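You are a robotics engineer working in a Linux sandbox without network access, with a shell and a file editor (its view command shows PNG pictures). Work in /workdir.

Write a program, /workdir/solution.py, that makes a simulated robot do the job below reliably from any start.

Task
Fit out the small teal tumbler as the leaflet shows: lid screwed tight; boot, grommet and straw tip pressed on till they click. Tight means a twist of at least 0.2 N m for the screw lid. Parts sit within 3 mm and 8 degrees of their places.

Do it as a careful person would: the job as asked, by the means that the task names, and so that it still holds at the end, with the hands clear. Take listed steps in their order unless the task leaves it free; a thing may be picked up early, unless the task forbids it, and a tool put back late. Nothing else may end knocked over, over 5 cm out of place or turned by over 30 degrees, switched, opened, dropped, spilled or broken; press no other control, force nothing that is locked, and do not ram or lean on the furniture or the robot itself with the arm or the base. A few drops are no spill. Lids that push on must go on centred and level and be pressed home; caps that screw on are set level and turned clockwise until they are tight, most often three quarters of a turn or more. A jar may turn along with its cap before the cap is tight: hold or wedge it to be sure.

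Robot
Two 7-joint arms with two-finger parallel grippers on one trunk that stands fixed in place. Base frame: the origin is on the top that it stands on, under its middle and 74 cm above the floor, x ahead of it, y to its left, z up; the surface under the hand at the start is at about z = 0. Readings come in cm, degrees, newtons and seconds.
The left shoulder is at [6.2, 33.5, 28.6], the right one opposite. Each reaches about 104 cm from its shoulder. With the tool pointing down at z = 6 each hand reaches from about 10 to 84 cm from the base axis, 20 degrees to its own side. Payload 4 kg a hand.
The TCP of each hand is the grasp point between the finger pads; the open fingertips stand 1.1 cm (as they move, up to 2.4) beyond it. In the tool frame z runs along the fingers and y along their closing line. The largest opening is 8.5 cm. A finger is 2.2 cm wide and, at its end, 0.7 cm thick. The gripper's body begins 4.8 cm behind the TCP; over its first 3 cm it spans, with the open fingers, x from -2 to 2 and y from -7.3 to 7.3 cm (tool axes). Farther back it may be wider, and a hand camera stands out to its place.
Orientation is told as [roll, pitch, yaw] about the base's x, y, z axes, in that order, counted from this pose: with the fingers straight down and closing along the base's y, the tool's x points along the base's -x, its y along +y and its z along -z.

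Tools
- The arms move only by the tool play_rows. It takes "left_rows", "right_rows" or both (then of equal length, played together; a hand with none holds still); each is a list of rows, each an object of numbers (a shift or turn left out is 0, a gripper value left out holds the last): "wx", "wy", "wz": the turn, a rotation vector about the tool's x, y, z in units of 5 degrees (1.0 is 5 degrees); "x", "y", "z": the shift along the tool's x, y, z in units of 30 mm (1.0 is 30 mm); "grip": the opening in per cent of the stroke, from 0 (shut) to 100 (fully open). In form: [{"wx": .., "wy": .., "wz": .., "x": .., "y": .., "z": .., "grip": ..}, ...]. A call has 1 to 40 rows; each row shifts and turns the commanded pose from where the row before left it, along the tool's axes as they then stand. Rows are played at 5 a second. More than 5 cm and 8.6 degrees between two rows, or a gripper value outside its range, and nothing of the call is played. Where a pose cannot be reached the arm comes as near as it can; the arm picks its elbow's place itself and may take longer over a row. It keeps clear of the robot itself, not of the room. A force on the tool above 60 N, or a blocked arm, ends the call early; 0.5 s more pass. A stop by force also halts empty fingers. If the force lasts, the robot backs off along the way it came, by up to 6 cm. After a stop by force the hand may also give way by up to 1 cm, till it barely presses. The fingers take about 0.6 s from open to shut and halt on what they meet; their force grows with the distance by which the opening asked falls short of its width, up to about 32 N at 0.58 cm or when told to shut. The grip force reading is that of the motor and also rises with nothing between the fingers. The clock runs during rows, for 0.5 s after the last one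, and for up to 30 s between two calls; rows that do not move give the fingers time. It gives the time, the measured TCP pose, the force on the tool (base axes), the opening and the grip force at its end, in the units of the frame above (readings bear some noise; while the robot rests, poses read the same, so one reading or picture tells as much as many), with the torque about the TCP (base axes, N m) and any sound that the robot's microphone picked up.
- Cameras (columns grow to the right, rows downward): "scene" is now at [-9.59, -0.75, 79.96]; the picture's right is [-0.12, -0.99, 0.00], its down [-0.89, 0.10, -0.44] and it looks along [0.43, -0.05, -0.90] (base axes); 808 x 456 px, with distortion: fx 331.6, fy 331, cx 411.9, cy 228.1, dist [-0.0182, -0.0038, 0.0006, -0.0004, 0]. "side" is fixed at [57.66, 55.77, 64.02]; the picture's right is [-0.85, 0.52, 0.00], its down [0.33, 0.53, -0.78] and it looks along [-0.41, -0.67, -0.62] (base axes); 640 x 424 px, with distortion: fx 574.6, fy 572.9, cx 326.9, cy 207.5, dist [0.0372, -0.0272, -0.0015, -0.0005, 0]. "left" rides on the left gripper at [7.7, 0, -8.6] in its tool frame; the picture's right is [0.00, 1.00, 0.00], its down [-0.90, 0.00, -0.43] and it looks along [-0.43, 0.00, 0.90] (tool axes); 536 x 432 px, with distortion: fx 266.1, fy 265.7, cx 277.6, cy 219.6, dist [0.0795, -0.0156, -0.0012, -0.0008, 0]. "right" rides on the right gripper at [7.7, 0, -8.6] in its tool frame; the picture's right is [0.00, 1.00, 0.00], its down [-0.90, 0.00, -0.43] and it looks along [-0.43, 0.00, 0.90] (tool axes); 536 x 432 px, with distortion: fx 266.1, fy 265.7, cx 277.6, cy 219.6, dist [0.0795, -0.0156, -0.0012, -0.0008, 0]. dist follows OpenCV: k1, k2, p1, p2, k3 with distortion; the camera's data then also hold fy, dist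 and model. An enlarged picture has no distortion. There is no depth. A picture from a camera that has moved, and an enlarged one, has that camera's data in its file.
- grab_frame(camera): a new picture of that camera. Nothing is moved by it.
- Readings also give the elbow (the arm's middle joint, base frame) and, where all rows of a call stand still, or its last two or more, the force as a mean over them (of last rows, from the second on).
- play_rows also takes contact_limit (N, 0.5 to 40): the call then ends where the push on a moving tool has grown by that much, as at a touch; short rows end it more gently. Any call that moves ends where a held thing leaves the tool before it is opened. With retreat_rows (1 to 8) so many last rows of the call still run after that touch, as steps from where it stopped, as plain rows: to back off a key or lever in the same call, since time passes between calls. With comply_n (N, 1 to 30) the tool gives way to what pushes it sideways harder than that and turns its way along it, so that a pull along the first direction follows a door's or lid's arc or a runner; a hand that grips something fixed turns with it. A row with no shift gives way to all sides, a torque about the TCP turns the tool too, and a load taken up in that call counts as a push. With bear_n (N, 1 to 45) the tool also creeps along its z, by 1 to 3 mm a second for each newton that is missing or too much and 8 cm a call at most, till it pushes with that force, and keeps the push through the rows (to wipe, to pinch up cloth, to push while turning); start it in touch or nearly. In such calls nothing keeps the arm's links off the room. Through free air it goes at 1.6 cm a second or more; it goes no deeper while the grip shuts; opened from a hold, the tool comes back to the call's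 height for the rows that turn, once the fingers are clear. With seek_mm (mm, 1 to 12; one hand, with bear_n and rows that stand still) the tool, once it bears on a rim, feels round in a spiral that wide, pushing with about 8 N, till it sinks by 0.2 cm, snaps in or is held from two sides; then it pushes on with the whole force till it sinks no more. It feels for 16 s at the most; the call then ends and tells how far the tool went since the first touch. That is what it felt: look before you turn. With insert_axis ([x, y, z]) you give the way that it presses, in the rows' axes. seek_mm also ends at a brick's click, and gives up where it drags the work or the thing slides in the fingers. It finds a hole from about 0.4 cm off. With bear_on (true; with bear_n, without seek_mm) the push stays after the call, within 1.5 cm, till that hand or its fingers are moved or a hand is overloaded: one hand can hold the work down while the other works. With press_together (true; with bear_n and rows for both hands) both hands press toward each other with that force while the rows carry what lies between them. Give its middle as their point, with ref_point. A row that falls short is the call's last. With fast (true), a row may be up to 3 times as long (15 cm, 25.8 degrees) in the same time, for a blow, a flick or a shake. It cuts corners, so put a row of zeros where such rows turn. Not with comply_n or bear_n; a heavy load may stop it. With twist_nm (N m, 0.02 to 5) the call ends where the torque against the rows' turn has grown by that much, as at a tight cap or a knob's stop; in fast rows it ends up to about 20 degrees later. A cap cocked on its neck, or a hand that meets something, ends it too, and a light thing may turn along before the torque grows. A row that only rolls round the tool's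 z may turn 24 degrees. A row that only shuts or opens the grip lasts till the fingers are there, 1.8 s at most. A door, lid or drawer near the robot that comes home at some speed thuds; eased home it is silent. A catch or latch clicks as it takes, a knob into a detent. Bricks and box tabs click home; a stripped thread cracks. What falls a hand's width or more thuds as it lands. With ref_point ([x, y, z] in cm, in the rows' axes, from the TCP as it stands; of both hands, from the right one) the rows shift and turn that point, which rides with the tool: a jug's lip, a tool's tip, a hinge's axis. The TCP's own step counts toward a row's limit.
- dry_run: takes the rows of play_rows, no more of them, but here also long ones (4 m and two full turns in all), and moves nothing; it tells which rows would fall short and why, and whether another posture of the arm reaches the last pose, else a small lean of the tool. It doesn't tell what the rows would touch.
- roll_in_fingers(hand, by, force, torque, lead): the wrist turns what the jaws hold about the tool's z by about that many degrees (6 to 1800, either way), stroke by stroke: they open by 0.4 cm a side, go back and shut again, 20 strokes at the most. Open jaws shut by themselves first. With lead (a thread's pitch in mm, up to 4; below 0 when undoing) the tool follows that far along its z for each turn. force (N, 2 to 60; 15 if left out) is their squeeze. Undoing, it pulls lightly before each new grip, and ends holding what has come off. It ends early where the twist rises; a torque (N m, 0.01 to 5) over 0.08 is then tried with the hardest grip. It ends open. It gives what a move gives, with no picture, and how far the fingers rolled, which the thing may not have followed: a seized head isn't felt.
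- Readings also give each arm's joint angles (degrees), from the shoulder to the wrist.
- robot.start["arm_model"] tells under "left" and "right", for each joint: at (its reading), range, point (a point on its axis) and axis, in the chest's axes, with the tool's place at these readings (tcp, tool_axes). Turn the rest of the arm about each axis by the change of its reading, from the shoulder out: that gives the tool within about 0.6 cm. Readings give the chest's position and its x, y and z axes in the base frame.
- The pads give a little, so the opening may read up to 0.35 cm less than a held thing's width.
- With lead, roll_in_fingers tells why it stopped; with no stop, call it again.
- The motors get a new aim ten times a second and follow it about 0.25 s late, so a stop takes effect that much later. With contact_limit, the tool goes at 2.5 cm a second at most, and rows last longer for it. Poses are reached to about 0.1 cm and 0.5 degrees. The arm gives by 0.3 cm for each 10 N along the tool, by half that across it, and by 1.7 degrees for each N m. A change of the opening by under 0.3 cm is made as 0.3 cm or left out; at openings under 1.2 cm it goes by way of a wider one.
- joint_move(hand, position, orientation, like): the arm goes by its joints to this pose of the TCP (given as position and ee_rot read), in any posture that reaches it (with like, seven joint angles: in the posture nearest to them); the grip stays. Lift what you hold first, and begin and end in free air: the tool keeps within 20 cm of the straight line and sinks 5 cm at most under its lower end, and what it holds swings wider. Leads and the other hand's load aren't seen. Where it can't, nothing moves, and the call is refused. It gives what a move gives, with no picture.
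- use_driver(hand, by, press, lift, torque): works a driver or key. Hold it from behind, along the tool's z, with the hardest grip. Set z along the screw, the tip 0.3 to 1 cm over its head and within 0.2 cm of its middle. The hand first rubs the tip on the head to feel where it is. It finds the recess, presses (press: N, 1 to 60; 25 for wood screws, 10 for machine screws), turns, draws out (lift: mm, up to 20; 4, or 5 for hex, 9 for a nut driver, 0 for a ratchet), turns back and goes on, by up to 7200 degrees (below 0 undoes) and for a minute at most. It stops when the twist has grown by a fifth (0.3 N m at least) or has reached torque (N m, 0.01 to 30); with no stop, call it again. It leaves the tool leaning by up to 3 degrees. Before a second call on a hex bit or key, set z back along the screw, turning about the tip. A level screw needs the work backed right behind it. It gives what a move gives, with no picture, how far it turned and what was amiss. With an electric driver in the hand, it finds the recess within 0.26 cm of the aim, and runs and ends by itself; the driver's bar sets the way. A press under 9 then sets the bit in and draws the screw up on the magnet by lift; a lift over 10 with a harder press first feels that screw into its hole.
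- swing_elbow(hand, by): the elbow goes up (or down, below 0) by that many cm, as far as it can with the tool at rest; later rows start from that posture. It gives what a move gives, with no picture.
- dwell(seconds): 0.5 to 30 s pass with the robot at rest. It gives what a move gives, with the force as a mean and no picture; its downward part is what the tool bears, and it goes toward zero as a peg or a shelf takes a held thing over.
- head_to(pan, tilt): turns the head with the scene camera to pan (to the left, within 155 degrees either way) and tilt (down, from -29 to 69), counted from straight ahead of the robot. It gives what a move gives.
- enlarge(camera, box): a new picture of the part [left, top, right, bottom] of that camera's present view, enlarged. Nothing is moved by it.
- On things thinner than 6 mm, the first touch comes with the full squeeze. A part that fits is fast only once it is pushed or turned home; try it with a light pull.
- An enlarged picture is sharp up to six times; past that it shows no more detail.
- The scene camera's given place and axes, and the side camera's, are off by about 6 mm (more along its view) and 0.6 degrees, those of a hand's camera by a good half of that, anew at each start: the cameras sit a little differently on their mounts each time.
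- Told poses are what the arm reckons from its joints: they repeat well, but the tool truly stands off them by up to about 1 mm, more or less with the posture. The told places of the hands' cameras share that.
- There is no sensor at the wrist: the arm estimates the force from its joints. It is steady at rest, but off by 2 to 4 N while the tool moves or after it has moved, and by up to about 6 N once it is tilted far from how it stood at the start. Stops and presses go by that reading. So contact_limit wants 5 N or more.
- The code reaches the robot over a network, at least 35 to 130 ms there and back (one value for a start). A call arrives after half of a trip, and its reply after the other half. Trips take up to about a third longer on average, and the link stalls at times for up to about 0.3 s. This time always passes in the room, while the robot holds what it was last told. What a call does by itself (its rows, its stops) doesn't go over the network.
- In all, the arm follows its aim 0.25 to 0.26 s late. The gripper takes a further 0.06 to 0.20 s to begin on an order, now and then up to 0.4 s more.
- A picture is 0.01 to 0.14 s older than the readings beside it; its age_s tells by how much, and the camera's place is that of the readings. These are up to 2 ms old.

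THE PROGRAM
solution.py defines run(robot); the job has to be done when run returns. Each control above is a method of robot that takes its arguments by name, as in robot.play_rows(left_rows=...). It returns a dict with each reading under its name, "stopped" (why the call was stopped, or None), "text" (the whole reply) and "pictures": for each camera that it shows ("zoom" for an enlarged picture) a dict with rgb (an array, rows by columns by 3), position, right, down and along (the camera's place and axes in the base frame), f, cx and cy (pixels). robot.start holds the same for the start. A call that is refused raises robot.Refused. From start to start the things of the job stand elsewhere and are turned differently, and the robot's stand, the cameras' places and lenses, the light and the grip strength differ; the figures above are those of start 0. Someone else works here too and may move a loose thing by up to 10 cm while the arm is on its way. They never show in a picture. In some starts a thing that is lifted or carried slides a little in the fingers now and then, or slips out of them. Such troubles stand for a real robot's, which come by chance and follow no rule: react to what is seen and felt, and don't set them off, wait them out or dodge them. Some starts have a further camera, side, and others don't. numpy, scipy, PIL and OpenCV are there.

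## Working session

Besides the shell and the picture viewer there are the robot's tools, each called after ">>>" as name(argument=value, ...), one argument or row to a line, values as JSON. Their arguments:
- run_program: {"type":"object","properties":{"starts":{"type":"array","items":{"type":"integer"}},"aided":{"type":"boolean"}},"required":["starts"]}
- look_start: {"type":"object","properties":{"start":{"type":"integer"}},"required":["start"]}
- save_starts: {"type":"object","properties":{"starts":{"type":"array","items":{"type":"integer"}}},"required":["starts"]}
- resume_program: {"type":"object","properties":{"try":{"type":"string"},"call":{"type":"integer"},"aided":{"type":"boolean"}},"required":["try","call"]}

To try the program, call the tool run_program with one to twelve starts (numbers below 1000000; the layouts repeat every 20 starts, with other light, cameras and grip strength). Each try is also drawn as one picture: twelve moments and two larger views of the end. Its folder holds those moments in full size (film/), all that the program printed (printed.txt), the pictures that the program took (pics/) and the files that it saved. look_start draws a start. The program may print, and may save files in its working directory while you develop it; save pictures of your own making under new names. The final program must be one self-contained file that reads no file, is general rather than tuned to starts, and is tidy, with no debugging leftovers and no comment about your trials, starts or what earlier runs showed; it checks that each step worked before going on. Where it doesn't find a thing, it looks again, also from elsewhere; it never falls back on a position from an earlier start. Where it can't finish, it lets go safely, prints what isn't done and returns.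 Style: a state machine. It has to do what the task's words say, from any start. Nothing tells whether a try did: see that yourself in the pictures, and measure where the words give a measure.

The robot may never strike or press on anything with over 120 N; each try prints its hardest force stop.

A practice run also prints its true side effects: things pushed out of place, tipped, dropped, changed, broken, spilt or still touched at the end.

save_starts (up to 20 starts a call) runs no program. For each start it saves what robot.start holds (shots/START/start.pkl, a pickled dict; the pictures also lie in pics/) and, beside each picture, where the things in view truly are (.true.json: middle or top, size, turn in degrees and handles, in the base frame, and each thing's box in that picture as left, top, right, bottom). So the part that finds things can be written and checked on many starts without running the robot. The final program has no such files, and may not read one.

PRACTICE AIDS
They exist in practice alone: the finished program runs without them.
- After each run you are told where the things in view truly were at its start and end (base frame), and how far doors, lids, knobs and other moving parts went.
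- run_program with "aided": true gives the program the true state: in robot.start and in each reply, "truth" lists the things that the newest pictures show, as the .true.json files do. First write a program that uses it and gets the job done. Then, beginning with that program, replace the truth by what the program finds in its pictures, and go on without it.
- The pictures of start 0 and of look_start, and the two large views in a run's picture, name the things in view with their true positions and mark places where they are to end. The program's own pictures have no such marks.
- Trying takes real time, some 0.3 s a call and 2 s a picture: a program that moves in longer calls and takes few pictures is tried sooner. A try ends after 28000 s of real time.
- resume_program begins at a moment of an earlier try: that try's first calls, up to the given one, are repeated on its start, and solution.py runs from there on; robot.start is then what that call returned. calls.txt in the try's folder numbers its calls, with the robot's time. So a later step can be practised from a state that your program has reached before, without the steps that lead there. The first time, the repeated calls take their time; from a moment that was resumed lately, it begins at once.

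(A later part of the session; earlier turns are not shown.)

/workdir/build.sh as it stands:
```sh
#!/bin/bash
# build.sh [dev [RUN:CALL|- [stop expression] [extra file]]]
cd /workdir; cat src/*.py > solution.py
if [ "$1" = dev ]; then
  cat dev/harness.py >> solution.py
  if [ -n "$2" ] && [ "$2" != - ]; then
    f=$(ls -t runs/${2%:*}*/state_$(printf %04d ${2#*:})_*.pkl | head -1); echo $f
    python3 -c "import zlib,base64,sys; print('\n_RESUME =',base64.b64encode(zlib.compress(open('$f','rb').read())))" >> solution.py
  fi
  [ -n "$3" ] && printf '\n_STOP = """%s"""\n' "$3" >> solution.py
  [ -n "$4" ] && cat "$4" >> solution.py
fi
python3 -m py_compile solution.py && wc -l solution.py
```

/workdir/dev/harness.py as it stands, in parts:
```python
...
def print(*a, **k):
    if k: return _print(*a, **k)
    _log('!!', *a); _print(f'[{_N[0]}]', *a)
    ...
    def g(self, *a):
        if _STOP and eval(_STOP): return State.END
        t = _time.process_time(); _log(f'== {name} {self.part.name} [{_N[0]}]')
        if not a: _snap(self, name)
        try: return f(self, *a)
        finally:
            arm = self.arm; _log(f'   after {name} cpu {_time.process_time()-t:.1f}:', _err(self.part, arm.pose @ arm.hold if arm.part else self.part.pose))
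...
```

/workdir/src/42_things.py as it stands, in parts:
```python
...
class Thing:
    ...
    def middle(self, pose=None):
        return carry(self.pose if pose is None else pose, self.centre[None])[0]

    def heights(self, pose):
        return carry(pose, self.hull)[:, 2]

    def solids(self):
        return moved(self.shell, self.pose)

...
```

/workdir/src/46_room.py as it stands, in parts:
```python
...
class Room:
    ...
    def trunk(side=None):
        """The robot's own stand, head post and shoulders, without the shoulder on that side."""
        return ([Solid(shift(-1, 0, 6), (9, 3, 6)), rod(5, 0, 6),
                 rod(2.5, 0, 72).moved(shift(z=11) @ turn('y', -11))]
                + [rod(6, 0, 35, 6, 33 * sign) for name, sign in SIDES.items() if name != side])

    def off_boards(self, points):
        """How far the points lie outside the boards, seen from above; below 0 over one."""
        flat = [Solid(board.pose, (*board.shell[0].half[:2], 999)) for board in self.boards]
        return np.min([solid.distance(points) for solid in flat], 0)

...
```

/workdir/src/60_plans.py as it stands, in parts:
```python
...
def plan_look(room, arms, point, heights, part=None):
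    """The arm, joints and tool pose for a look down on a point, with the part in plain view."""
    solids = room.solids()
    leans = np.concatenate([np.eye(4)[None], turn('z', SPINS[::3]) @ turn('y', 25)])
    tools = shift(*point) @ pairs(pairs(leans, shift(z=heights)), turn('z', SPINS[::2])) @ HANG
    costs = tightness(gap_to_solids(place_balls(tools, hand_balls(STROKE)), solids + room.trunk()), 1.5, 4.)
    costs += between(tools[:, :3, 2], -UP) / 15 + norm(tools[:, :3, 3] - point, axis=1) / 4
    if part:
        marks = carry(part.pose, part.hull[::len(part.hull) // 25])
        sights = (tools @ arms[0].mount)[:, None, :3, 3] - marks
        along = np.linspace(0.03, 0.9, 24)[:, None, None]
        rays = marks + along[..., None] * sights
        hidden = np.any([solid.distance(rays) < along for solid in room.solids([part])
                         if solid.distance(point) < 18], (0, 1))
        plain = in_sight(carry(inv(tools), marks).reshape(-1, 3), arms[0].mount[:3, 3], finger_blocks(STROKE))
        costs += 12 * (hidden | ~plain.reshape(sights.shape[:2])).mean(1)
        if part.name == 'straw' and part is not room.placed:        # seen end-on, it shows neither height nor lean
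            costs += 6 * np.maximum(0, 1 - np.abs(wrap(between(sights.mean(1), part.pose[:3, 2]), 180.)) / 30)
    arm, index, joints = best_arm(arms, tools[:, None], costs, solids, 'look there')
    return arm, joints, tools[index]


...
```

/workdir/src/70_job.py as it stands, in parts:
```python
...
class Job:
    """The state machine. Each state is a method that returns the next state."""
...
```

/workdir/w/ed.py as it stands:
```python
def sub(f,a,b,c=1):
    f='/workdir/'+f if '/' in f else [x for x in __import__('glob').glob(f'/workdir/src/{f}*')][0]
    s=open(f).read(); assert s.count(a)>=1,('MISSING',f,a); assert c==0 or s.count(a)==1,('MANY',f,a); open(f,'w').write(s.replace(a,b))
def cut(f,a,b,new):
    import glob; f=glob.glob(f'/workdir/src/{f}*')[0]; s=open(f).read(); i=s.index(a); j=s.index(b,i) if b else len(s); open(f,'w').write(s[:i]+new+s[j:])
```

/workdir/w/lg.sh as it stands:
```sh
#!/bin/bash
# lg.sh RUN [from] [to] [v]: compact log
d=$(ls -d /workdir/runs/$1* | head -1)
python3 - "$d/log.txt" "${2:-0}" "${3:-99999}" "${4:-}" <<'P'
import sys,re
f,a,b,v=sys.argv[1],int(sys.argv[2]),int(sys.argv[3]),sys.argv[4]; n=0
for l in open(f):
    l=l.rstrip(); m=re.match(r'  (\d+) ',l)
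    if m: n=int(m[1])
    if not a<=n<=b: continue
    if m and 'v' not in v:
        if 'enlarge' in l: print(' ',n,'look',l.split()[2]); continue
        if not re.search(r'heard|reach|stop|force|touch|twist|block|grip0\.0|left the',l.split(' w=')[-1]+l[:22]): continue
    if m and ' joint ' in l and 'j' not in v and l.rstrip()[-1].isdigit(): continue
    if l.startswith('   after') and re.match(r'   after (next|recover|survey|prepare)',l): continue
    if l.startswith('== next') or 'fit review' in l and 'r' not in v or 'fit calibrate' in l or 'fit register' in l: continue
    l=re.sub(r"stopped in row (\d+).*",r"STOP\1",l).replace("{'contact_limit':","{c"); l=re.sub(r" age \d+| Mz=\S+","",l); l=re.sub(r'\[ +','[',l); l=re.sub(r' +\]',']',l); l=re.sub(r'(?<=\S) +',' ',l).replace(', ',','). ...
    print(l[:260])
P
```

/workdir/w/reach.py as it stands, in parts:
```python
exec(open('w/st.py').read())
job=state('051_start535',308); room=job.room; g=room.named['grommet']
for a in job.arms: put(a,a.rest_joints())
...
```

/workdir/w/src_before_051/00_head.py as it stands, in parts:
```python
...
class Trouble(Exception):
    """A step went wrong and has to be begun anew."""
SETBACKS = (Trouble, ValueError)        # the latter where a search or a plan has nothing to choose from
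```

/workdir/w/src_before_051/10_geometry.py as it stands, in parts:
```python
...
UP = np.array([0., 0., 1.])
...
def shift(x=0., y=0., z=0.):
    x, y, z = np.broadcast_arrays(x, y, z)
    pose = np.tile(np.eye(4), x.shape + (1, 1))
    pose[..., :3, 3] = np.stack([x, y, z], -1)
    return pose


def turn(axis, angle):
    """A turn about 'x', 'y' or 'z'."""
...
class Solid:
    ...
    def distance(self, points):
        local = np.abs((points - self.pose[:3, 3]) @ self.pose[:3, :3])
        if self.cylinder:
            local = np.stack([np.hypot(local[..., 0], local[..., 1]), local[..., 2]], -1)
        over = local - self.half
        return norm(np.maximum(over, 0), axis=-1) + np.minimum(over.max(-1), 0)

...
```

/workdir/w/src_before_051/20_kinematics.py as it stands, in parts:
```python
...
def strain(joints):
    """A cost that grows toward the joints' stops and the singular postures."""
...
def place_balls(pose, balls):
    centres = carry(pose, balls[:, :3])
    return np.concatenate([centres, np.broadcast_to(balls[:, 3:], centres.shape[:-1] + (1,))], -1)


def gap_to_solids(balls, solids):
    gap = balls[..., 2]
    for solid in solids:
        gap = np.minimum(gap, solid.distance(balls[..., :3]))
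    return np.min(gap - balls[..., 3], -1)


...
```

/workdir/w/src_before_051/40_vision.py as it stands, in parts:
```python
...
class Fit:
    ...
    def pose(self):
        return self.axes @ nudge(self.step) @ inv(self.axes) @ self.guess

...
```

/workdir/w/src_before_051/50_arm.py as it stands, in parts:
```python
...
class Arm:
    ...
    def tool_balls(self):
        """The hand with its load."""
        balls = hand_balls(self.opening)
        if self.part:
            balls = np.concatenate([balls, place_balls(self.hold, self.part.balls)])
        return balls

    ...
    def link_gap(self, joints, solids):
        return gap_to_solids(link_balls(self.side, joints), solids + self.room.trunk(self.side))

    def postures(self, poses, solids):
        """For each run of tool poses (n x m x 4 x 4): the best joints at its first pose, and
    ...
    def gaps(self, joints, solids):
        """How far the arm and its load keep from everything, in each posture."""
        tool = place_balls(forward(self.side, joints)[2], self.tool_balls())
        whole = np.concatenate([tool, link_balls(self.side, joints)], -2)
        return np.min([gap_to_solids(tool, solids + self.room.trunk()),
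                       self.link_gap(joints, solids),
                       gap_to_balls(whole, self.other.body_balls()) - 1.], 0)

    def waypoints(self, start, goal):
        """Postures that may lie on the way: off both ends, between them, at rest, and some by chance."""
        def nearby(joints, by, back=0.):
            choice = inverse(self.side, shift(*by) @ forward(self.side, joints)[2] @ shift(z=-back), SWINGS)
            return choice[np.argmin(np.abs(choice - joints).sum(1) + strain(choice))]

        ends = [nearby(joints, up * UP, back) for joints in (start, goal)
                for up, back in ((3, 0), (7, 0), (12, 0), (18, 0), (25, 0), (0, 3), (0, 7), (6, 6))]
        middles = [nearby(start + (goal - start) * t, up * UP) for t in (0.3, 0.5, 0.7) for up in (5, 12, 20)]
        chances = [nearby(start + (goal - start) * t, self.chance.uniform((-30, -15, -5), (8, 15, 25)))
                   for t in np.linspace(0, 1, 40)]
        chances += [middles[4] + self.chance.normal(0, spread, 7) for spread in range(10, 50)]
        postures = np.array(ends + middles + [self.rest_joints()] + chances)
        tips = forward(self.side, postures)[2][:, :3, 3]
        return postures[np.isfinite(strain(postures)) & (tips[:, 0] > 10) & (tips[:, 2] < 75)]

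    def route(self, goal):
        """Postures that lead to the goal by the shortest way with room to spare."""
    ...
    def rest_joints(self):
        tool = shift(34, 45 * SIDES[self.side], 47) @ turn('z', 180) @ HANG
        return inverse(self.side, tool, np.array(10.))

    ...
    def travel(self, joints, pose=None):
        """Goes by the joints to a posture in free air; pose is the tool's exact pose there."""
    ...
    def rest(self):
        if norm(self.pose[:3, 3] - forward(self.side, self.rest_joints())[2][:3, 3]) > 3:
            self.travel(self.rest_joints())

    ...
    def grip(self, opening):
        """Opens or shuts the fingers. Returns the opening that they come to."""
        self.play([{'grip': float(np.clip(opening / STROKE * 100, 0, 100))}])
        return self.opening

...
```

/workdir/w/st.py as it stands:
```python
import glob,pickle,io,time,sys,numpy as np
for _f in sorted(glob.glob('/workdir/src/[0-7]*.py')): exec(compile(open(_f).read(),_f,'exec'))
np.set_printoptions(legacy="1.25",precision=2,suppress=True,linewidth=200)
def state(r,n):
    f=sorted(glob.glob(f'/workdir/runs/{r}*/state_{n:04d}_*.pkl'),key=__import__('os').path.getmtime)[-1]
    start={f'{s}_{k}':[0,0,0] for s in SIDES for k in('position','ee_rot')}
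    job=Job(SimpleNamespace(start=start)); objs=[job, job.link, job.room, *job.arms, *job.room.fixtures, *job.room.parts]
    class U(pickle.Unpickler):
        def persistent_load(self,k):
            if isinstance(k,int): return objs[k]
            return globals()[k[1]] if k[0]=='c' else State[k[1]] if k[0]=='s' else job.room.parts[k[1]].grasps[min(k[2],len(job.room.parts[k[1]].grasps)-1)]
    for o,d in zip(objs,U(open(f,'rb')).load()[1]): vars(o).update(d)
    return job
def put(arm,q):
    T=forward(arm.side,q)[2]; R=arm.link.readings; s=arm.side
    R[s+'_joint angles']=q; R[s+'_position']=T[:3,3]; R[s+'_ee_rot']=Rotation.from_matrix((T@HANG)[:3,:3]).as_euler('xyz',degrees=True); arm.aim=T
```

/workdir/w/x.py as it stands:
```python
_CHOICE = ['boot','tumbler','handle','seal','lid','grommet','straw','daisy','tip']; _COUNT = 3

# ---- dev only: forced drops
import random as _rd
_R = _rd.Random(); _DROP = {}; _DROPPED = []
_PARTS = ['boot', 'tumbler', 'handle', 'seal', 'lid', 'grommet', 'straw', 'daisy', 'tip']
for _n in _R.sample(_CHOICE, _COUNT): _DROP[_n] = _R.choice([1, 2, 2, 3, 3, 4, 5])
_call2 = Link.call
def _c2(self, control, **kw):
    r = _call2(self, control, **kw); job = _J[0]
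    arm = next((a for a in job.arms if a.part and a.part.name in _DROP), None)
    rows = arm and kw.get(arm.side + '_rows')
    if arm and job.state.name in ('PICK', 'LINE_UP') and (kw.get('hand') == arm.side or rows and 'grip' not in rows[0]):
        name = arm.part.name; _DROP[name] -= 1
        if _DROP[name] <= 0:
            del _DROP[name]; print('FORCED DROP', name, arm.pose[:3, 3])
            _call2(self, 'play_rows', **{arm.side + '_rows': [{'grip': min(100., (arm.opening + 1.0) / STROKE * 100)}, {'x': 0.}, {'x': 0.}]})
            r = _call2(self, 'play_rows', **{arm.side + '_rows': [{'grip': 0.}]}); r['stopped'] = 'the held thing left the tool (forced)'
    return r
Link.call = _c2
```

```bash
cd /workdir; cat > w/reach2.py <<'E'
exec(open('w/st.py').read())
job=state('051_start535',308); room=job.room; g=room.named['grommet']
for a in job.arms: put(a,a.rest_joints())
for x,y in ((-3,-12),(-5,-20),(0,-16),(-5,-32),(0,12),(4,4),(7,3.4),(8,-44),(-10,-8)):
    p=turn('z',40)@turn('y',51); p=shift(x,y,-g.heights(p).min())@p; g.pose=p
    try:
        a,q,t=plan_look(room,job.arms,np.r_[g.middle()[:2],1.8],(7.5,11.,16.),g)
        s=room.solids(); tool=place_balls(t,a.tool_balls())
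        print((x,y),a.side,t[:3,3],t[:3,2],q,'gap',a.gaps(q[None],s),gap_to_solids(tool,s+room.trunk()),a.link_gap(q,s), end=' ')
        print(len(a.route(q)))
    except SETBACKS as e: print((x,y),repr(e))
E
python3 w/reach2.py; sed -n 1,55p src/20_kinematics.py
```

```text
(-3, -12) AxisError(1, 1, None)
(-5, -20) AxisError(1, 1, None)
(0, -16) left [  0.46 -15.62   9.3 ] [ 0.  0. -1.] [ 82.12  40.58 -22.82  94.35  19.51  49.05  67.09] gap [4.93] 4.931443583103943 5.797835401663023 1
(-5, -32) AxisError(1, 1, None)
(0, 12) AxisError(1, 1, None)
(4, 4) AxisError(1, 1, None)
(7, 3.4) right [9.7  6.02 8.6 ] [-0.3  -0.3  -0.91] [ 61.81  44.88 -21.25  93.69   0.89  64.4  144.49] gap [3.39] 3.392748382645642 15.546679077605265 1
(8, -44) AxisError(1, 1, None)
(-10, -8) AxisError(1, 1, None)
# --------------------------------------------------------------------------- the arms' build

SIDES = {'left': 1., 'right': -1.}
UPPER_ARM, FOREARM, HAND = 42.08, 31.45, 30.95
JOINT_RANGE = np.array([175., 126., 175., 145., 175., 117., 175.])
JOINT_RESERVE = np.array([25., 15., 25., 8., 25., 12., 25.])
SWINGS = np.arange(-45., 76., 15.)      # of the elbow, outward about the shoulder-wrist line
STROKE = 8.5
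PAD_LENGTH, PAD_THICKNESS = 3.75, 0.7


def shoulder(side):
    return np.array([6., 33. * SIDES[side], 28.58])


def forward(side, joints):
    """Elbow, wrist and tool pose for joint angles."""
    s, q = SIDES[side], np.moveaxis(joints, -1, 0)
    upper = shift(*shoulder(side)) @ turn('z', -s * q[0]) @ turn('y', q[1])
    upper = upper @ shift(0, 1.18 * s, UPPER_ARM)
    fore = upper @ turn('z', s * q[2]) @ turn('y', q[3]) @ shift(0, -1.28 * s, FOREARM)
    tool = fore @ turn('z', s * q[4]) @ turn('y', q[5]) @ turn('z', s * q[6] + 180)
    return upper[..., :3, 3], fore[..., :3, 3], tool @ shift(z=HAND)


def inverse(side, tool, swing):
    """Joint angles, elbow up, for tool poses and swings of the elbow."""
    s, swing = SIDES[side], np.radians(swing)[..., None]
    wrist = tool[..., :3, 3] - HAND * tool[..., :3, 2] - shoulder(side) + 0 * swing
    reach = wrist
    for _ in range(3):
        along = unit(reach)
        length = np.clip(norm(reach, axis=-1, keepdims=True),
                         15., UPPER_ARM + FOREARM - 0.01)
        lift = np.arccos((UPPER_ARM ** 2 + length ** 2 - FOREARM ** 2) / (2 * UPPER_ARM * length))
        up = unit(UP - along * along[..., 2:])
        across = np.cos(swing) * up + np.sin(swing) * s * np.cross(up, along)
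        upper = np.cos(lift) * along + np.sin(lift) * across
        q1, q2 = azimuth(upper), between(upper, UP)
        first = turn('z', q1) @ turn('y', q2)
        fore = np.einsum('...ji,...j->...i', first[..., :3, :3], along * length - UPPER_ARM * upper)
        q3, q4 = azimuth(fore), between(fore, UP)
        second = first @ turn('z', q3) @ turn('y', q4)
        reach = wrist - 1.18 * s * first[..., :3, 1] + 1.28 * s * second[..., :3, 1]
    rest = np.swapaxes(second[..., :3, :3], -1, -2) @ tool[..., :3, :3]
    q5, q6 = azimuth(rest[..., 2]), between(rest[..., 2], UP)
    q7 = np.degrees(np.arctan2(-rest[..., 2, 1], rest[..., 2, 0]))
    return np.stack([-s * q1, q2, s * q3, q4, s * q5, q6, s * q7], -1)


def strain(joints):
    """A cost that grows toward the joints' stops and the singular postures."""
    room = JOINT_RANGE - np.abs(joints)
    cost = np.sum(np.maximum(0, 1 - room / JOINT_RESERVE) ** 2, -1)
    for joint, least in ((1, 25.), (3, 45.), (5, 20.)):
```

```bash
cd /workdir; grep -h -A0 "Error" runs/0[345]*/log.txt | sort | uniq -c | head; python3 - <<'E'
exec(open('w/ed.py').read())
sub('60','''        hidden = np.any([solid.distance(rays) < along for solid in room.solids([part])
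                         if solid.distance(point) < 18], (0, 1))
''','''        near = sorted(room.solids([part]) + room.trunk(), key=lambda solid: solid.distance(point))[:12]
        hidden = np.any([solid.distance(rays) < along for solid in near], (0, 1))
''')
sub('50','''        return postures[np.isfinite(strain(postures)) & (tips[:, 0] > 10) & (tips[:, 2] < 75)]
''','''        rear = min(10, tips[0, 0] - 5, tips[len(ends) // 2, 0] - 5)
        return postures[np.isfinite(strain(postures)) & (tips[:, 0] > rear) & (tips[:, 2] < 75)]
''')
E
(timeout 560 python3 w/reach.py 0 > w/r0.txt 2>&1 & timeout 560 python3 w/reach.py 1 > w/r1.txt 2>&1; wait); tail -7 w/r0.txt w/r1.txt 2>/dev/null || (tail -n 7 w/r0.txt; tail -n 7 w/r1.txt)
```

```text
      1 --
      2 KeyError: 'cup parts board'
 -10   lR  lR  lR  -?  l?  lL  lL  lL  lL  lL   #   #
  -5   l?  lR  lR  l?  l?  -?  lL  lL  lL  -L  l-   #
   0   lR  lR  ls   #  ls  -L  lL  lL  lL  lL   #   #
   4   lR  ls   #   #   #  lL  lL  lL  lL  lL  l-   #
   8   lR  ls   #   #   #  lL  lL  lL  l?  lL  lL   #
  12   lR  lR  lR   #  lL  lL  lL  lL  lL  lL  lR  lR
  16   lL  lL  lL  lL  lL  l-  lL  lL  lL  lR  lR  lR
 -10    #  -?  l?  -L  lR  l?  lR  lR  l?  lR  -L  lL
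  -5    #   #  lR  lR  lR  lR  l?  lR  lL  -?  l?  -?
   0    #   #  lR  lR  lR  lL  lR  lR   #  ls  -?  -?
   4    #  l-  lR  lR  lR  lL  lR   #   #   #  ls  l?
   8    #  ls  lL  lR  lL  lR  lR   #   #   #  lL  ls
  12   lL  lL  lL  lR  lR  lR  lL  lR  ls  ls  lL  lL
  16   lL  lR  lL  lL  lR  lR  lR  lR  lL  lR  lR  lR
```

```bash
cd /workdir; python3 - <<'E'
exec(open('w/ed.py').read())
sub('60','''        near = sorted(room.solids([part]) + room.trunk(), key=lambda solid: solid.distance(point))[:12]
        hidden = np.any([solid.distance(rays) < along for solid in near], (0, 1))
''','''        hidden = sum(np.any(solid.distance(rays) < along, 0) for solid in room.solids([part]) + room.trunk()
                     if solid.distance(point) < 18) > 0
''')
E
cat > dev/scatter.py <<'E'

# ---- dev only: a part is dropped at an awkward place
import random as _rd
_R = _rd.Random(); _LEFT = set(_CHOICE)
_lu = Job.line_up
def _lu2(self):
    arm = self.arm
    if self.part.name in _LEFT:
        _LEFT.discard(self.part.name); back = arm.joints; arm.other.rest()
        for _ in range(60):
            spot = np.array([_R.uniform(*_XR), _R.uniform(*_YR), 0.])
            if min(s.distance(spot + UP) for s in self.room.trunk() + self.room.solids()) < 1.5 and self.room.off_boards(spot) > 0: continue
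            try:
                _, q, tool = plan_look(self.room, [arm], spot, (9.,)); arm.route(q)
            except SETBACKS: continue
            arm.travel(q, tool); print('FORCED DROP', self.part.name, arm.pose[:3, 3])
            arm.grip(arm.opening + 2.5); arm.grip(0); arm.travel(back)
            raise Trouble('forced')
    return _lu(self)
Job.line_up = _lu2
E
(echo "_CHOICE = ['grommet', 'tip']; _XR = (-6, 12); _YR = (-24, 24)"; cat dev/scatter.py) > w/x.py; ./build.sh dev - "" w/x.py
```

```text
2681 solution.py
```

>>> run_program(
  starts=[540,542,544,548,551,555],
  aided=true,
)

```text
start 540: the program ran to its end; ended at 1242 s after 676 calls; force stops 0; side effects: none; picture: runs/052_start540/film.png
truly, at the start (base frame, cm): silicone boot middle [21.5, -1.5, 1.3], turned -82.0 degrees; ring handle middle [23.3, 15.6, 5.9], turned -69.0 degrees; seal ring middle [20.2, 25.0, 2.9], turned -69.0 degrees; drinking straw middle [32.9, -24.4, 9.1], turned -108.0 degrees; daisy topper middle [23.8, -16.8, 3.2], turned -108.0 degrees; small teal tumbler middle [35.5, 17.6, 4.6], turned -57.0 degrees; screw lid middle [32.1, -15.8, 2.8], turned -73.0 degrees; straw grommet middle [25.5, -11.6, 2.0], turned -108.0 degrees; straw tip middle [22.1, -22.1, 3.9], turned -108.0 degrees; tumbler leaflet middle [54.3, -0.3, 13.3], turned -91.0 degrees; lid parts board middle [29.5, -18.6, 1.7], turned -108.0 degrees; cup parts board middle [27.6, 21.1, 4.6], turned -69.0 degrees
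truly, at the end (base frame, cm): silicone boot middle [21.9, -1.4, 1.3], turned -127.0 degrees; ring handle middle [20.5, -1.7, 8.4], turned -167.0 degrees; seal ring middle [21.9, -1.5, 12.9], turned -97.0 degrees; drinking straw middle [21.9, -1.4, 10.1], turned -16.0 degrees; daisy topper middle [21.9, -1.5, 15.3], turned -167.0 degrees; small teal tumbler middle [21.9, -1.4, 6.8], turned -167.0 degrees; screw lid middle [21.9, -1.4, 12.8], turned -163.0 degrees; straw grommet middle [21.9, -1.4, 14.0], turned -112.0 degrees; straw tip middle [21.9, -1.4, 19.4], turned 180.0 degrees
[159] lid: it has moved
[304] FORCED DROP grommet [ 0.12 15.    8.98]
[310] grommet: forced
[330] grommet: it is not where it was seen
[388] grommet: it is not where it was seen
[544] FORCED DROP tip [  3.95 -17.15   8.94]
[549] tip: forced
[570] tip: it is not where it was seen
[676] The tumbler is fitted out.
cpu 433

start 542: the program ran to its end; ended at 1218 s after 680 calls; force stops 0; side effects: none; picture: runs/052_start542/film.png
truly, at the start (base frame, cm): silicone boot middle [27.3, -13.5, 1.3], turned -86.0 degrees; ring handle middle [26.4, 9.2, 5.9], turned -98.0 degrees; seal ring middle [28.3, 19.0, 2.9], turned -98.0 degrees; drinking straw middle [39.5, -34.5, 9.1], turned -87.0 degrees; daisy topper middle [28.2, -30.6, 3.2], turned -87.0 degrees; small teal tumbler middle [40.0, 1.9, 4.6], turned -100.0 degrees; screw lid middle [36.7, -21.4, 2.8], turned -123.0 degrees; straw grommet middle [27.9, -25.1, 2.0], turned -87.0 degrees; straw tip middle [28.5, -36.1, 3.9], turned -87.0 degrees; tumbler leaflet middle [59.0, -11.1, 13.3], turned -90.0 degrees; mica tub middle [66.5, -72.0, 3.5], turned -75.0 degrees; lid parts board middle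 [34.2, -30.2, 1.7], turned -87.0 degrees; cup parts board middle [32.9, 12.0, 4.6], turned -98.0 degrees; purple t-shirt middle [15.1, -79.0, 2.8], its own corners (two of the hem, then the upper outer ends) [[13.3, -85.3, 0.2], [22.0, -82.4, 0.2], [24.7, -79.4, 0.1], [6.9, -83.4, 0.1]], the middle of its top edge [17.2, -69.0, 0.2], 20% lying open
truly, at the end (base frame, cm): silicone boot middle [27.7, -14.1, 1.3], turned -139.0 degrees; ring handle middle [26.2, -14.4, 8.4], turned -172.0 degrees; seal ring middle [27.6, -14.1, 12.9], turned -163.0 degrees; drinking straw middle [27.7, -14.1, 10.1], turned -12.0 degrees; daisy topper middle [27.7, -14.1, 15.3], turned -111.0 degrees; small teal tumbler middle [27.7, -14.1, 6.8], turned -88.0 degrees; screw lid middle [27.7, -14.1, 12.8], turned 80.0 degrees; straw grommet middle [27.7, -14.1, 14.0], turned -65.0 degrees; straw tip middle [27.6, -14.1, 19.3], turned -26.0 degrees
[280] FORCED DROP grommet [ -1.27 -11.04   9.  ]
[285] grommet: forced
[305] grommet: it is not where it was seen
[355] grommet: it is not where it was seen
[530] FORCED DROP tip [ -1.76 -11.5    9.04]
[538] tip: forced
[555] tip: it is not where it was seen
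[680] The tumbler is fitted out.
cpu 246

start 544: the program ran to its end; ended at 1337 s after 758 calls; force stops 0; side effects: none; picture: runs/052_start544/film.png
truly, at the start (base frame, cm): silicone boot middle [24.0, -10.7, 1.3], turned -70.0 degrees; ring handle middle [23.5, 5.2, 5.9], turned -87.0 degrees; seal ring middle [23.5, 15.1, 2.9], turned -87.0 degrees; drinking straw middle [34.9, -33.9, 9.1], turned -85.0 degrees; daisy topper middle [23.6, -30.3, 3.2], turned -85.0 degrees; small teal tumbler middle [32.6, 11.7, 4.6], turned -78.0 degrees; screw lid middle [31.8, -19.8, 2.4], turned 68.0 degrees; straw grommet middle [25.7, -19.9, 0.8], turned -159.0 degrees; straw tip middle [24.0, -35.8, 3.9], turned -85.0 degrees; tumbler leaflet middle [53.2, -10.2, 13.3], turned -91.0 degrees; mica tub middle [61.5, -72.0, 3.5], turned -75.0 degrees; cup parts board middle [29.3, 9.1, 4.6], turned -87.0 degrees; lid parts board middle [29.5, -29.8, 1.7], turned -85.0 degrees
truly, at the end (base frame, cm): silicone boot middle [31.7, -4.9, 1.3], turned -162.0 degrees; ring handle middle [30.2, -5.2, 8.4], turned -170.0 degrees; seal ring middle [31.6, -4.9, 12.9], turned -148.0 degrees; drinking straw middle [31.5, -5.0, 10.1], turned 13.0 degrees; daisy topper middle [31.7, -4.9, 15.3], turned -48.0 degrees; small teal tumbler middle [31.7, -4.9, 6.8], turned 176.0 degrees; screw lid middle [31.7, -4.9, 12.8], turned -130.0 degrees; straw grommet middle [31.7, -4.9, 14.0], turned -76.0 degrees; straw tip middle [31.8, -4.8, 19.4], turned -154.0 degrees
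[96] tumbler: it catches on the way in
[306] FORCED DROP grommet [ 9.99 15.01  8.19]
[310] grommet: forced
[332] grommet: it is not where it was seen
[416] grommet: it is not where it was seen
[611] FORCED DROP tip [11.59 12.35  8.19]
[616] tip: forced
[637] tip: it is not where it was seen
[758] The tumbler is fitted out.
cpu 260

start 548: the program ran to its end; ended at 1248 s after 686 calls; force stops 0; side effects: none; picture: runs/052_start548/film.png
truly, at the start (base frame, cm): silicone boot middle [22.8, 0.7, 1.3], turned -91.0 degrees; ring handle middle [22.0, 18.0, 5.9], turned -97.0 degrees; seal ring middle [23.7, 27.8, 2.9], turned -97.0 degrees; drinking straw middle [31.3, -25.0, 9.1], turned -95.0 degrees; daisy topper middle [20.7, -19.6, 3.2], turned -95.0 degrees; small teal tumbler middle [37.3, 25.8, 4.6], turned -107.0 degrees; screw lid middle [33.7, -20.4, 2.8], turned 173.0 degrees; straw grommet middle [22.6, -9.8, 1.0], turned -62.0 degrees; straw tip middle [20.2, -25.1, 3.9], turned -95.0 degrees; tumbler leaflet middle [53.1, -4.5, 13.3], turned -88.0 degrees; cup parts board middle [28.4, 20.9, 4.6], turned -97.0 degrees; lid parts board middle [26.7, -20.1, 1.7], turned -95.0 degrees; mica tub middle [61.5, -62.0, 3.5], turned -74.0 degrees
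truly, at the end (base frame, cm): silicone boot middle [22.9, 0.7, 1.3], turned -134.0 degrees; ring handle middle [21.5, 0.2, 8.4], turned -163.0 degrees; seal ring middle [23.0, 0.7, 12.9], turned 162.0 degrees; drinking straw middle [22.9, 0.7, 10.1], turned 14.0 degrees; daisy topper middle [22.9, 0.7, 15.3], turned -103.0 degrees; small teal tumbler middle [22.9, 0.7, 6.8], turned -28.0 degrees; screw lid middle [22.9, 0.7, 12.8], turned 71.0 degrees; straw grommet middle [22.9, 0.7, 14.0], turned -75.0 degrees; straw tip middle [22.9, 0.7, 19.3], turned -27.0 degrees
[289] FORCED DROP grommet [  0.48 -16.53   9.  ]
[293] grommet: forced
[312] grommet: it is not where it was seen
[551] FORCED DROP tip [  4.01 -13.68   9.04]
[555] tip: forced
[575] tip: it is not where it was seen
[686] The tumbler is fitted out.
cpu 244

start 551: the program ran to its end; ended at 1116 s after 654 calls; force stops 0; side effects: none; picture: runs/052_start551/film.png
truly, at the start (base frame, cm): silicone boot middle [23.2, -6.4, 1.3], turned -63.0 degrees; ring handle middle [24.9, 8.0, 5.9], turned -79.0 degrees; seal ring middle [23.6, 17.8, 2.9], turned -79.0 degrees; drinking straw middle [30.2, -31.5, 9.1], turned -100.0 degrees; daisy topper middle [20.1, -25.3, 3.2], turned -100.0 degrees; small teal tumbler middle [36.8, 21.1, 4.6], turned -108.0 degrees; screw lid middle [33.9, -19.6, 2.8], turned -175.0 degrees; straw grommet middle [24.1, -15.6, 0.9], turned -32.0 degrees; straw tip middle [19.2, -30.7, 3.9], turned -100.0 degrees; tumbler leaflet middle [56.6, -5.5, 13.3], turned -91.0 degrees; mica tub middle [61.5, -67.0, 3.5], turned -74.0 degrees; cup parts board middle [30.2, 12.7, 4.6], turned -79.0 degrees
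truly, at the end (base frame, cm): silicone boot middle [30.0, -4.2, 1.3], turned -125.0 degrees; ring handle middle [28.6, -4.6, 8.4], turned -169.0 degrees; seal ring middle [30.0, -4.2, 12.9], turned -97.0 degrees; drinking straw middle [29.9, -4.3, 10.1], turned -133.0 degrees; daisy topper middle [30.0, -4.2, 15.3], turned -107.0 degrees; small teal tumbler middle [30.0, -4.2, 6.8], turned -124.0 degrees; screw lid middle [30.0, -4.2, 12.8], turned 93.0 degrees; straw grommet middle [30.0, -4.2, 14.0], turned 150.0 degrees; straw tip middle [30.1, -4.2, 19.3], turned 80.0 degrees
[319] FORCED DROP grommet [ 8.1  -7.03  9.  ]
[324] grommet: forced
[472] FORCED DROP tip [ 9.92 15.48  8.17]
[477] tip: forced
[497] tip: it is not where it was seen
[654] The tumbler is fitted out.
cpu 151

start 555: the program ran to its end; ended at 1437 s after 765 calls; force stops 0; side effects: kt tip is still touched; picture: runs/052_start555/film.png
truly, at the start (base frame, cm): silicone boot middle [23.5, 1.7, 1.3], turned -112.0 degrees; ring handle middle [26.7, 14.2, 5.9], turned -82.0 degrees; seal ring middle [25.8, 24.1, 2.9], turned -82.0 degrees; drinking straw middle [33.8, -23.5, 9.1], turned -94.0 degrees; daisy topper middle [23.2, -18.2, 3.2], turned -94.0 degrees; small teal tumbler middle [36.2, 19.7, 4.6], turned 91.0 degrees; screw lid middle [36.2, -11.9, 2.8], turned 176.0 degrees; straw grommet middle [22.9, -5.7, 0.8], turned 177.0 degrees; straw tip middle [22.8, -23.7, 3.9], turned -94.0 degrees; tumbler leaflet middle [56.0, -0.6, 13.3], turned -89.0 degrees; cup parts board middle [32.2, 18.7, 4.6], turned -82.0 degrees; lid parts board middle [29.1, -18.7, 1.7], turned -94.0 degrees; mica tub middle [61.5, -62.0, 3.5], turned -75.0 degrees
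truly, at the end (base frame, cm): silicone boot middle [33.0, 2.5, 1.3], turned -128.0 degrees; ring handle middle [31.5, 2.2, 8.4], turned -168.0 degrees; seal ring middle [33.0, 2.5, 12.9], turned -141.0 degrees; drinking straw middle [33.0, 2.4, 10.1], turned -125.0 degrees; daisy topper middle [33.0, 2.3, 15.3], turned -48.0 degrees; small teal tumbler middle [33.0, 2.5, 6.8], turned 48.0 degrees; screw lid middle [33.0, 2.5, 12.8], turned 71.0 degrees; straw grommet middle [33.0, 2.5, 14.0], turned -163.0 degrees; straw tip middle [-5.0, 9.8, 4.7], turned -96.0 degrees; cup parts board middle [32.1, 18.7, 4.6], turned -82.0 degrees
[308] FORCED DROP grommet [ 0.48 14.73  8.97]
[313] grommet: forced
[332] grommet: it is not where it was seen
[554] FORCED DROP tip [2.64 9.24 8.19]
[559] tip: forced
[579] tip: it is not where it was seen
[663] tip: the right arm finds no free way
[679] tip: it is not where it was seen
[715] tip: the left arm finds no free way
[717] tip: the left arm finds no free way
[719] tip: the left arm finds no free way
[721] tip: the left arm finds no free way
[723] tip: the left arm finds no free way
[725] tip: the left arm finds no free way
[727] tip: the left arm finds no free way
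[729] tip: the left arm finds no free way
[731] tip: the left arm finds no free way
[733] tip: the left arm finds no free way
[735] tip: the left arm finds no free way
[737] tip: the left arm finds no free way
[739] tip: the left arm finds no free way
[741] tip: the left arm finds no free way
[743] tip: the left arm finds no free way
[745] tip: the left arm finds no free way
[747] tip: the left arm finds no free way
[749] tip: the left arm finds no free way
[751] tip: the left arm finds no free way
[753] tip: the left arm finds no free way
[765] Not done: tip
cpu 349
```

```bash
cd /workdir; w/lg.sh 052_start555 640 722 | grep -v "fit \|^  [0-9]* look" | cut -c1-230; for r in 540 542 544; do grep -h "survey 0\.. .*grommet\|survey 0\... grommet\|== search\|== inspect grommet\|look_for.*grommet at" runs/052_start$r/log.txt | cut -c1-120 | tail -n +4 | head -40; done
```

```text
     look_for 0.00 tip at [26.63 14.01 3.77] err [31.53 4.21 3.17] tilt 30.3/95
     look_for 0.40 tip at [26.28 13.94 2.45] err [31.18 4.14 1.85] tilt 90.0/95
     look_for 0.38 tip at [26.61 13.92 2.43] err [31.51 4.12 1.83] tilt 90.0/95
     look_for 0.84 tip at [-5.24 9.63 0.68] err [-0.34 -0.17 0.08] tilt 90.0/95
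     look_for 0.74 tip at [-5.21 9.62 0.51] err [-0.31 -0.18 -0.09] tilt 95.6/95
   after search cpu 21.8: tip at [-5.26 9.64 0.65] err [-0.36 -0.16 0.05] tilt 90.0/95
== inspect tip [651]
     look_for 0.81 tip at [-5. 9.77 0.46] err [-0.1 -0.03 -0.14] tilt 93.1/95
     look_for 0.75 tip at [-5.04 9.87 0.58] err [-0.14 0.07 -0.02] tilt 95.3/95
   after inspect cpu 2.2: tip at [-5.04 9.87 0.58] err [-0.14 0.07 -0.02] tilt 95.3/95
== pick tip [657]
   after pick cpu 2.5: tip at [-5.04 9.87 0.58] err [-0.14 0.07 -0.02] tilt 95.3/95
!! tip: the right arm finds no free way
== recover tip [663]
== survey tip [665]
     survey 0.67 tip at [22.28 -23.29 3.77] err [27.18 -33.09 3.17] tilt 30.0/95
== inspect tip [672]
     look_for 0.40 tip at [22.46 -23.25 3.21] err [27.36 -33.05 2.61] tilt 30.3/95
     look_for 0.36 tip at [22.29 -23.14 3.56] err [27.19 -32.94 2.96] tilt 30.5/95
     look_for tip nothing
   after inspect cpu 3.0: tip: none
!! tip: it is not where it was seen
== recover tip [679]
== survey tip [681]
== search tip [692]
     look_for 0.84 tip at [-4.86 9.93 0.58] err [0.04 0.13 -0.02] tilt 90.2/95
     look_for 0.92 tip at [-4.87 9.92 0.61] err [0.03 0.12 0.01] tilt 91.3/95
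   after search cpu 3.4: tip at [-4.87 9.93 0.65] err [0.03 0.13 0.05] tilt 90.0/95
== inspect tip [700]
     look_for 0.88 tip at [-5. 9.84 0.54] err [-0.1 0.04 -0.06] tilt 94.6/95
     look_for 0.94 tip at [-5. 9.83 0.55] err [-0.1 0.03 -0.05] tilt 95.3/95
   after inspect cpu 2.3: tip at [-5. 9.83 0.55] err [-0.1 0.03 -0.05] tilt 95.3/95
== pick tip [705]
  713 l grip0.0 t=1349.2 p=[-6.22,9.85,2.57] r=[0.0,-39.1,-5.8] F=[-0.9,-0.6,0.2] w=0.84 T[-5.0,9.7,0.7]/94 T[33.0,2.5,6.8]/0
   after pick cpu 0.7: tip at [-5.22 9.79 4.58] err [-0.22 -0.01 -0.12] tilt 95.9/94
== hand_over tip [714]
   after hand_over cpu 0.1: tip at [-5.23 9.73 4.57] err [-0.23 -0.07 -0.13] tilt 95.5/94
== lay_down tip [715]
   after lay_down cpu 1.5: tip at [-5.23 9.73 4.57] err [-0.23 -0.07 -0.13] tilt 95.5/94
!! tip: the left arm finds no free way
== recover tip [715]
  716 l grip0.0 t=1354.2 p=[-6.18,9.9,6.57] r=[0.0,-39.1,-5.8] F=[0.4,-1.5,-2.6] w=0.84 T[-5.0,9.8,4.7]/94 T[33.0,2.5,6.8]/0
== survey tip [717]
!! tip: the left arm finds no free way
== recover tip [717]
  718 l grip0.0 t=1357.8 p=[-6.18,9.89,6.57] r=[0.0,-39.1,-5.8] F=[0.4,-1.6,-2.5] w=0.84 T[-5.0,9.8,4.7]/94 T[33.0,2.5,6.8]/0
== survey tip [719]
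!! tip: the left arm finds no free way
== recover tip [719]
  720 l grip0.0 t=1361.7 p=[-6.18,9.9,6.57] r=[0.0,-39.1,-5.8] F=[0.4,-1.6,-2.4] w=0.84 T[-5.0,9.8,4.7]/94 T[33.0,2.5,6.8]/0
== survey tip [721]
!! tip: the left arm finds no free way
== recover tip [721]
  722 l grip0.0 t=1365.5 p=[-6.18,9.89,6.57] r=[0.0,-39.1,-5.8] F=[0.3,-1.5,-2.4] w=0.84 T[-5.0,9.8,4.7]/94 T[33.0,2.5,6.8]/0
     look_for 0.65 grommet at [ 25.52 -11.58   2.01] err [0.02 0.02 0.01] tilt 2.3/0 age 0
     look_for 0.88 grommet at [ 25.53 -11.58   1.98] err [ 0.03  0.02 -0.02] tilt 1.0/0 age 0
     survey 0.63 grommet at [23.28  8.63  2.9 ] err [23.18 -6.47  2.1 ] tilt 88.3/0 age 0
== inspect grommet [324]
     look_for 0.23 grommet at [22.92  7.65  0.89] err [22.82 -7.45  0.09] tilt 56.6/0 age 0
     look_for 0.35 grommet at [24.72  0.87  1.19] err [ 24.62 -14.23   0.39] tilt 90.2/0 age 0
     look_for 0.38 grommet at [25.93  0.43  1.02] err [ 25.83 -14.67   0.22] tilt 90.2/0 age 0
== search grommet [342]
     look_for 0.28 grommet at [ 35.04 -10.16   1.09] err [ 34.94 -25.26   0.29] tilt 91.7/0 age 0
     look_for 0.31 grommet at [18.42 -4.74  0.88] err [ 18.32 -19.84   0.08] tilt 54.6/0 age 0
     look_for 0.29 grommet at [18.58 -4.54  1.  ] err [ 18.48 -19.64   0.2 ] tilt 7.9/0 age 0
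     look_for 0.27 grommet at [35.17 -9.28  1.1 ] err [ 35.07 -24.38   0.3 ] tilt 90.0/0 age 0
     look_for 0.30 grommet at [23.53 -5.9   1.07] err [ 23.43 -21.     0.27] tilt 90.0/0 age 0
     look_for 0.34 grommet at [ 40.34 -10.97   2.67] err [ 40.24 -26.07   1.87] tilt 58.2/0 age 0
     look_for 0.31 grommet at [ 41.77 -12.19   2.68] err [ 41.67 -27.29   1.88] tilt 124.2/0 age 0
     look_for 0.46 grommet at [  9.17 -42.77   1.06] err [  9.07 -57.87   0.26] tilt 90.0/0 age 0
     look_for 0.17 grommet at [  8.6  -41.12   1.12] err [  8.5  -56.22   0.32] tilt 90.0/0 age 0
     look_for 0.65 grommet at [ 29.77 -27.47   1.13] err [ 29.67 -42.57   0.33] tilt 90.0/0 age 0
     look_for 0.47 grommet at [ 31.81 -28.07   1.08] err [ 31.71 -43.17   0.28] tilt 92.9/0 age 0
== inspect grommet [382]
     look_for 0.32 grommet at [ 33.85 -30.05   1.18] err [ 33.75 -45.15   0.38] tilt 100.1/0 age 0
     look_for 0.33 grommet at [ 33.87 -29.46   1.05] err [ 33.77 -44.56   0.25] tilt 103.7/0 age 0
     look_for 0.40 grommet at [ 24.93 -27.22   1.18] err [ 24.83 -42.32   0.38] tilt 100.9/0 age 0
     look_for 0.29 grommet at [ 25.64 -26.88   1.12] err [ 25.54 -41.98   0.32] tilt 103.6/0 age 0
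== search grommet [401]
     look_for 0.38 grommet at [  5.14 -23.97   1.26] err [  5.04 -39.07   0.46] tilt 133.1/0 age 0
     look_for 0.13 grommet at [  3.02 -24.68   1.23] err [  2.92 -39.78   0.43] tilt 130.0/0 age 0
     look_for 0.30 grommet at [19.15 12.79  1.09] err [19.05 -2.31  0.29] tilt 86.0/0 age 0
     look_for 0.35 grommet at [35.01 32.07  1.13] err [34.91 16.97  0.33] tilt 83.4/0 age 0
     look_for 0.35 grommet at [34.85 33.22  0.94] err [34.75 18.12  0.14] tilt 97.2/0 age 0
     look_for 0.76 grommet at [ 0.13 15.05  0.86] err [ 0.03 -0.05  0.06] tilt 17.7/0 age 0
     look_for 0.74 grommet at [ 0.07 15.12  0.78] err [-0.03  0.02 -0.02] tilt 0.1/0 age 0
== inspect grommet [423]
     look_for 0.74 grommet at [ 0.16 15.08  0.73] err [ 0.06 -0.02 -0.07] tilt 0.5/0 age 0
     look_for 0.78 grommet at [ 0.15 15.09  0.76] err [ 0.05 -0.01 -0.04] tilt 0.2/0 age 0
== search tip [583]
     look_for 0.86 grommet at [ 28.02 -25.15   1.98] err [ 0.12 -0.05 -0.02] tilt 0.3/0 age 0
     survey 0.44 grommet at [ 12.92 -50.71   1.03] err [ 14.22 -39.61   0.23] tilt 87.7/0 age 0
== inspect grommet [300]
     look_for 0.35 grommet at [ 18.17 -48.57   0.93] err [ 19.47 -37.47   0.13] tilt 51.0/0 age 0
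     look_for 0.08 grommet at [ 18.44 -47.83   0.89] err [ 19.74 -36.73   0.09] tilt 51.0/0 age 0
== search grommet [316]
     look_for 0.36 grommet at [ 23.29 -16.61   0.98] err [24.59 -5.51  0.18] tilt 51.0/0 age 0
     look_for 0.33 grommet at [ 23.51 -16.68   1.05] err [24.81 -5.58  0.25] tilt 13.7/0 age 0
     look_for 0.48 grommet at [ 20.94 -25.98   1.04] err [ 22.24 -14.88   0.24] tilt 85.2/0 age 0
     look_for 0.22 grommet at [ 22.41 -25.73   3.04] err [ 23.71 -14.63   2.24] tilt 95.6/0 age 0
     look_for 0.46 grommet at [ 35.99 -20.91   1.09] err [37.29 -9.81  0.29] tilt 90.0/0 age 0
     look_for 0.29 grommet at [ 36.7  -20.19   3.34] err [38.   -9.09  2.54] tilt 84.9/0 age 0
     look_for 0.35 grommet at [ 12.77 -19.39   1.11] err [14.07 -8.29  0.31] tilt 80.3/0 age 0
     look_for 0.23 grommet at [ 15.04 -19.54   0.89] err [16.34 -8.44  0.09] tilt 51.1/0 age 0
     look_for 0.63 grommet at [ 25.89 -39.07   1.1 ] err [ 27.19 -27.97   0.3 ] tilt 93.0/0 age 0
     look_for 0.53 grommet at [ 24.82 -39.12   1.12] err [ 26.12 -28.02   0.32] tilt 93.0/0 age 0
== inspect grommet [348]
     look_for 0.46 grommet at [ 24.47 -39.48   2.54] err [ 25.77 -28.38   1.74] tilt 89.7/0 age 0
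     look_for 0.29 grommet at [ 23.91 -39.57   2.67] err [ 25.21 -28.47   1.87] tilt 88.7/0 age 0
     look_for 0.44 grommet at [ 24.47 -39.49   2.58] err [ 25.77 -28.39   1.78] tilt 90.0/0 age 0
     look_for 0.41 grommet at [ 24.42 -39.04   1.14] err [ 25.72 -27.94   0.34] tilt 90.1/0 age 0
== search grommet [367]
     look_for 0.39 grommet at [44.29 -7.57  1.09] err [45.59  3.53  0.29] tilt 88.5/0 age 0
     look_for 0.17 grommet at [43.92 -7.69  0.95] err [45.22  3.41  0.15] tilt 51.1/0 age 0
     look_for 0.34 grommet at [ 41.28 -38.74   1.08] err [ 42.58 -27.64   0.28] tilt 91.2/0 age 0
     look_for 0.35 grommet at [ 42.64 -38.69   1.01] err [ 43.94 -27.59   0.21] tilt 92.3/0 age 0
     look_for 0.81 grommet at [ -1.23 -11.12   0.68] err [ 0.07 -0.02 -0.12] tilt 12.7/0 age 0
     look_for 0.80 grommet at [ -1.07 -11.14   0.76] err [ 0.23 -0.04 -0.04] tilt 0.0/0 age 0
== inspect grommet [385]
     look_for 0.66 grommet at [ -1.2  -10.92   0.68] err [ 0.1   0.18 -0.12] tilt 0.0/0 age 0
     look_for 0.88 grommet at [ -1.18 -10.9    0.71] err [ 0.12  0.2  -0.09] tilt 0.1/0 age 0
== search tip [567]
     look_for 0.75 grommet at [ 25.84 -19.93   0.77] err [ 0.14 -0.03 -0.03] tilt 0.1/0 age 0
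     survey 0.45 grommet at [27.77 -7.5   0.96] err [ 17.77 -25.7   -0.14] tilt 49.3/90 age 0
== inspect grommet [325]
     look_for 0.28 grommet at [28.58 -9.31  1.2 ] err [ 18.58 -27.51   0.1 ] tilt 130.0/90 age 0
     look_for 0.28 grommet at [28.58 -9.31  1.19] err [ 18.58 -27.51   0.09] tilt 130.0/90 age 0
== search grommet [346]
     look_for 0.44 grommet at [ 18.97 -22.28   1.1 ] err [  8.97 -40.48   0.  ] tilt 90.0/90 age 0
     look_for 0.40 grommet at [ 18.97 -22.18   1.11] err [  8.97 -40.38   0.01] tilt 97.1/90 age 0
     look_for 0.34 grommet at [ 15.64 -15.45   0.96] err [  5.64 -33.65  -0.14] tilt 51.0/90 age 0
     look_for 0.08 grommet at [ 17.87 -15.28   1.2 ] err [  7.87 -33.48   0.1 ] tilt 127.0/90 age 0
     look_for 0.22 grommet at [ 26.72 -17.21   1.13] err [ 16.72 -35.41   0.03] tilt 90.7/90 age 0
     look_for 0.47 grommet at [23.62 -6.96  1.06] err [ 13.62 -25.16  -0.04] tilt 90.0/90 age 0
     look_for 0.23 grommet at [23.23 -7.07  1.14] err [ 13.23 -25.27   0.04] tilt 89.7/90 age 0
     look_for 0.26 grommet at [ 37.66 -19.26   1.04] err [ 27.66 -37.46  -0.06] tilt 90.0/90 age 0
     look_for 0.37 grommet at [19.77 -2.66  1.04] err [  9.77 -20.86  -0.06] tilt 91.7/90 age 0
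     look_for 0.17 grommet at [17.65 -1.29  1.77] err [  7.65 -19.49   0.67] tilt 35.5/90 age 0
     look_for 0.38 grommet at [  8.97 -29.65   1.09] err [ -1.03 -47.85  -0.01] tilt 87.4/90 age 0
     look_for 0.38 grommet at [  6.76 -28.82   1.2 ] err [ -3.24 -47.02   0.1 ] tilt 90.0/90 age 0
     look_for 0.32 grommet at [  9.19 -19.1    0.92] err [ -0.81 -37.3   -0.18] tilt 53.3/90 age 0
     look_for 0.17 grommet at [  9.56 -20.73   1.17] err [ -0.44 -38.93   0.07] tilt 90.0/90 age 0
     look_for 0.43 grommet at [25.84 13.48  2.72] err [15.84 -4.72  1.62] tilt 55.0/90 age 0
     look_for 0.42 grommet at [25.13 13.39  2.74] err [15.13 -4.81  1.64] tilt 125.1/90 age 0
     look_for 0.56 grommet at [ 28.39 -38.87   1.11] err [ 18.39 -57.07   0.01] tilt 88.7/90 age 0
     look_for 0.46 grommet at [ 28.29 -38.23   1.07] err [ 18.29 -56.43  -0.03] tilt 91.7/90 age 0
== inspect grommet [408]
     look_for 0.31 grommet at [ 28.39 -39.46   3.05] err [ 18.39 -57.66   1.95] tilt 101.7/90 age 0
     look_for 0.26 grommet at [ 26.66 -39.5    2.48] err [ 16.66 -57.7    1.38] tilt 75.5/90 age 0
     look_for 0.38 grommet at [ 20.93 -39.59   1.04] err [ 10.93 -57.79  -0.06] tilt 99.0/90 age 0
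     look_for 0.30 grommet at [ 20.92 -39.65   1.09] err [ 10.92 -57.85  -0.01] tilt 103.3/90 age 0
== search grommet [428]
     look_for 0.64 grommet at [10.06 18.17  1.01] err [ 0.06 -0.03 -0.09] tilt 90.0/90 age 0
     look_for 0.74 grommet at [10.02 18.16  0.97] err [ 0.02 -0.04 -0.13] tilt 90.7/90 age 0
== inspect grommet [433]
     look_for 0.67 grommet at [10.19 18.34  1.  ] err [ 0.19  0.14 -0.1 ] tilt 90.0/90 age 0
     look_for 0.68 grommet at [10.18 18.34  1.03] err [ 0.18  0.14 -0.07] tilt 90.2/90 age 0
== inspect grommet [465]
     look_for 0.75 grommet at [ 17.96 -13.15   0.95] err [ 0.06 -0.05  0.05] tilt 51.7/51 age 0
     look_for 0.74 grommet at [ 17.94 -13.16   0.92] err [ 0.04 -0.06  0.02] tilt 51.2/51 age 0
== search tip [649]
```

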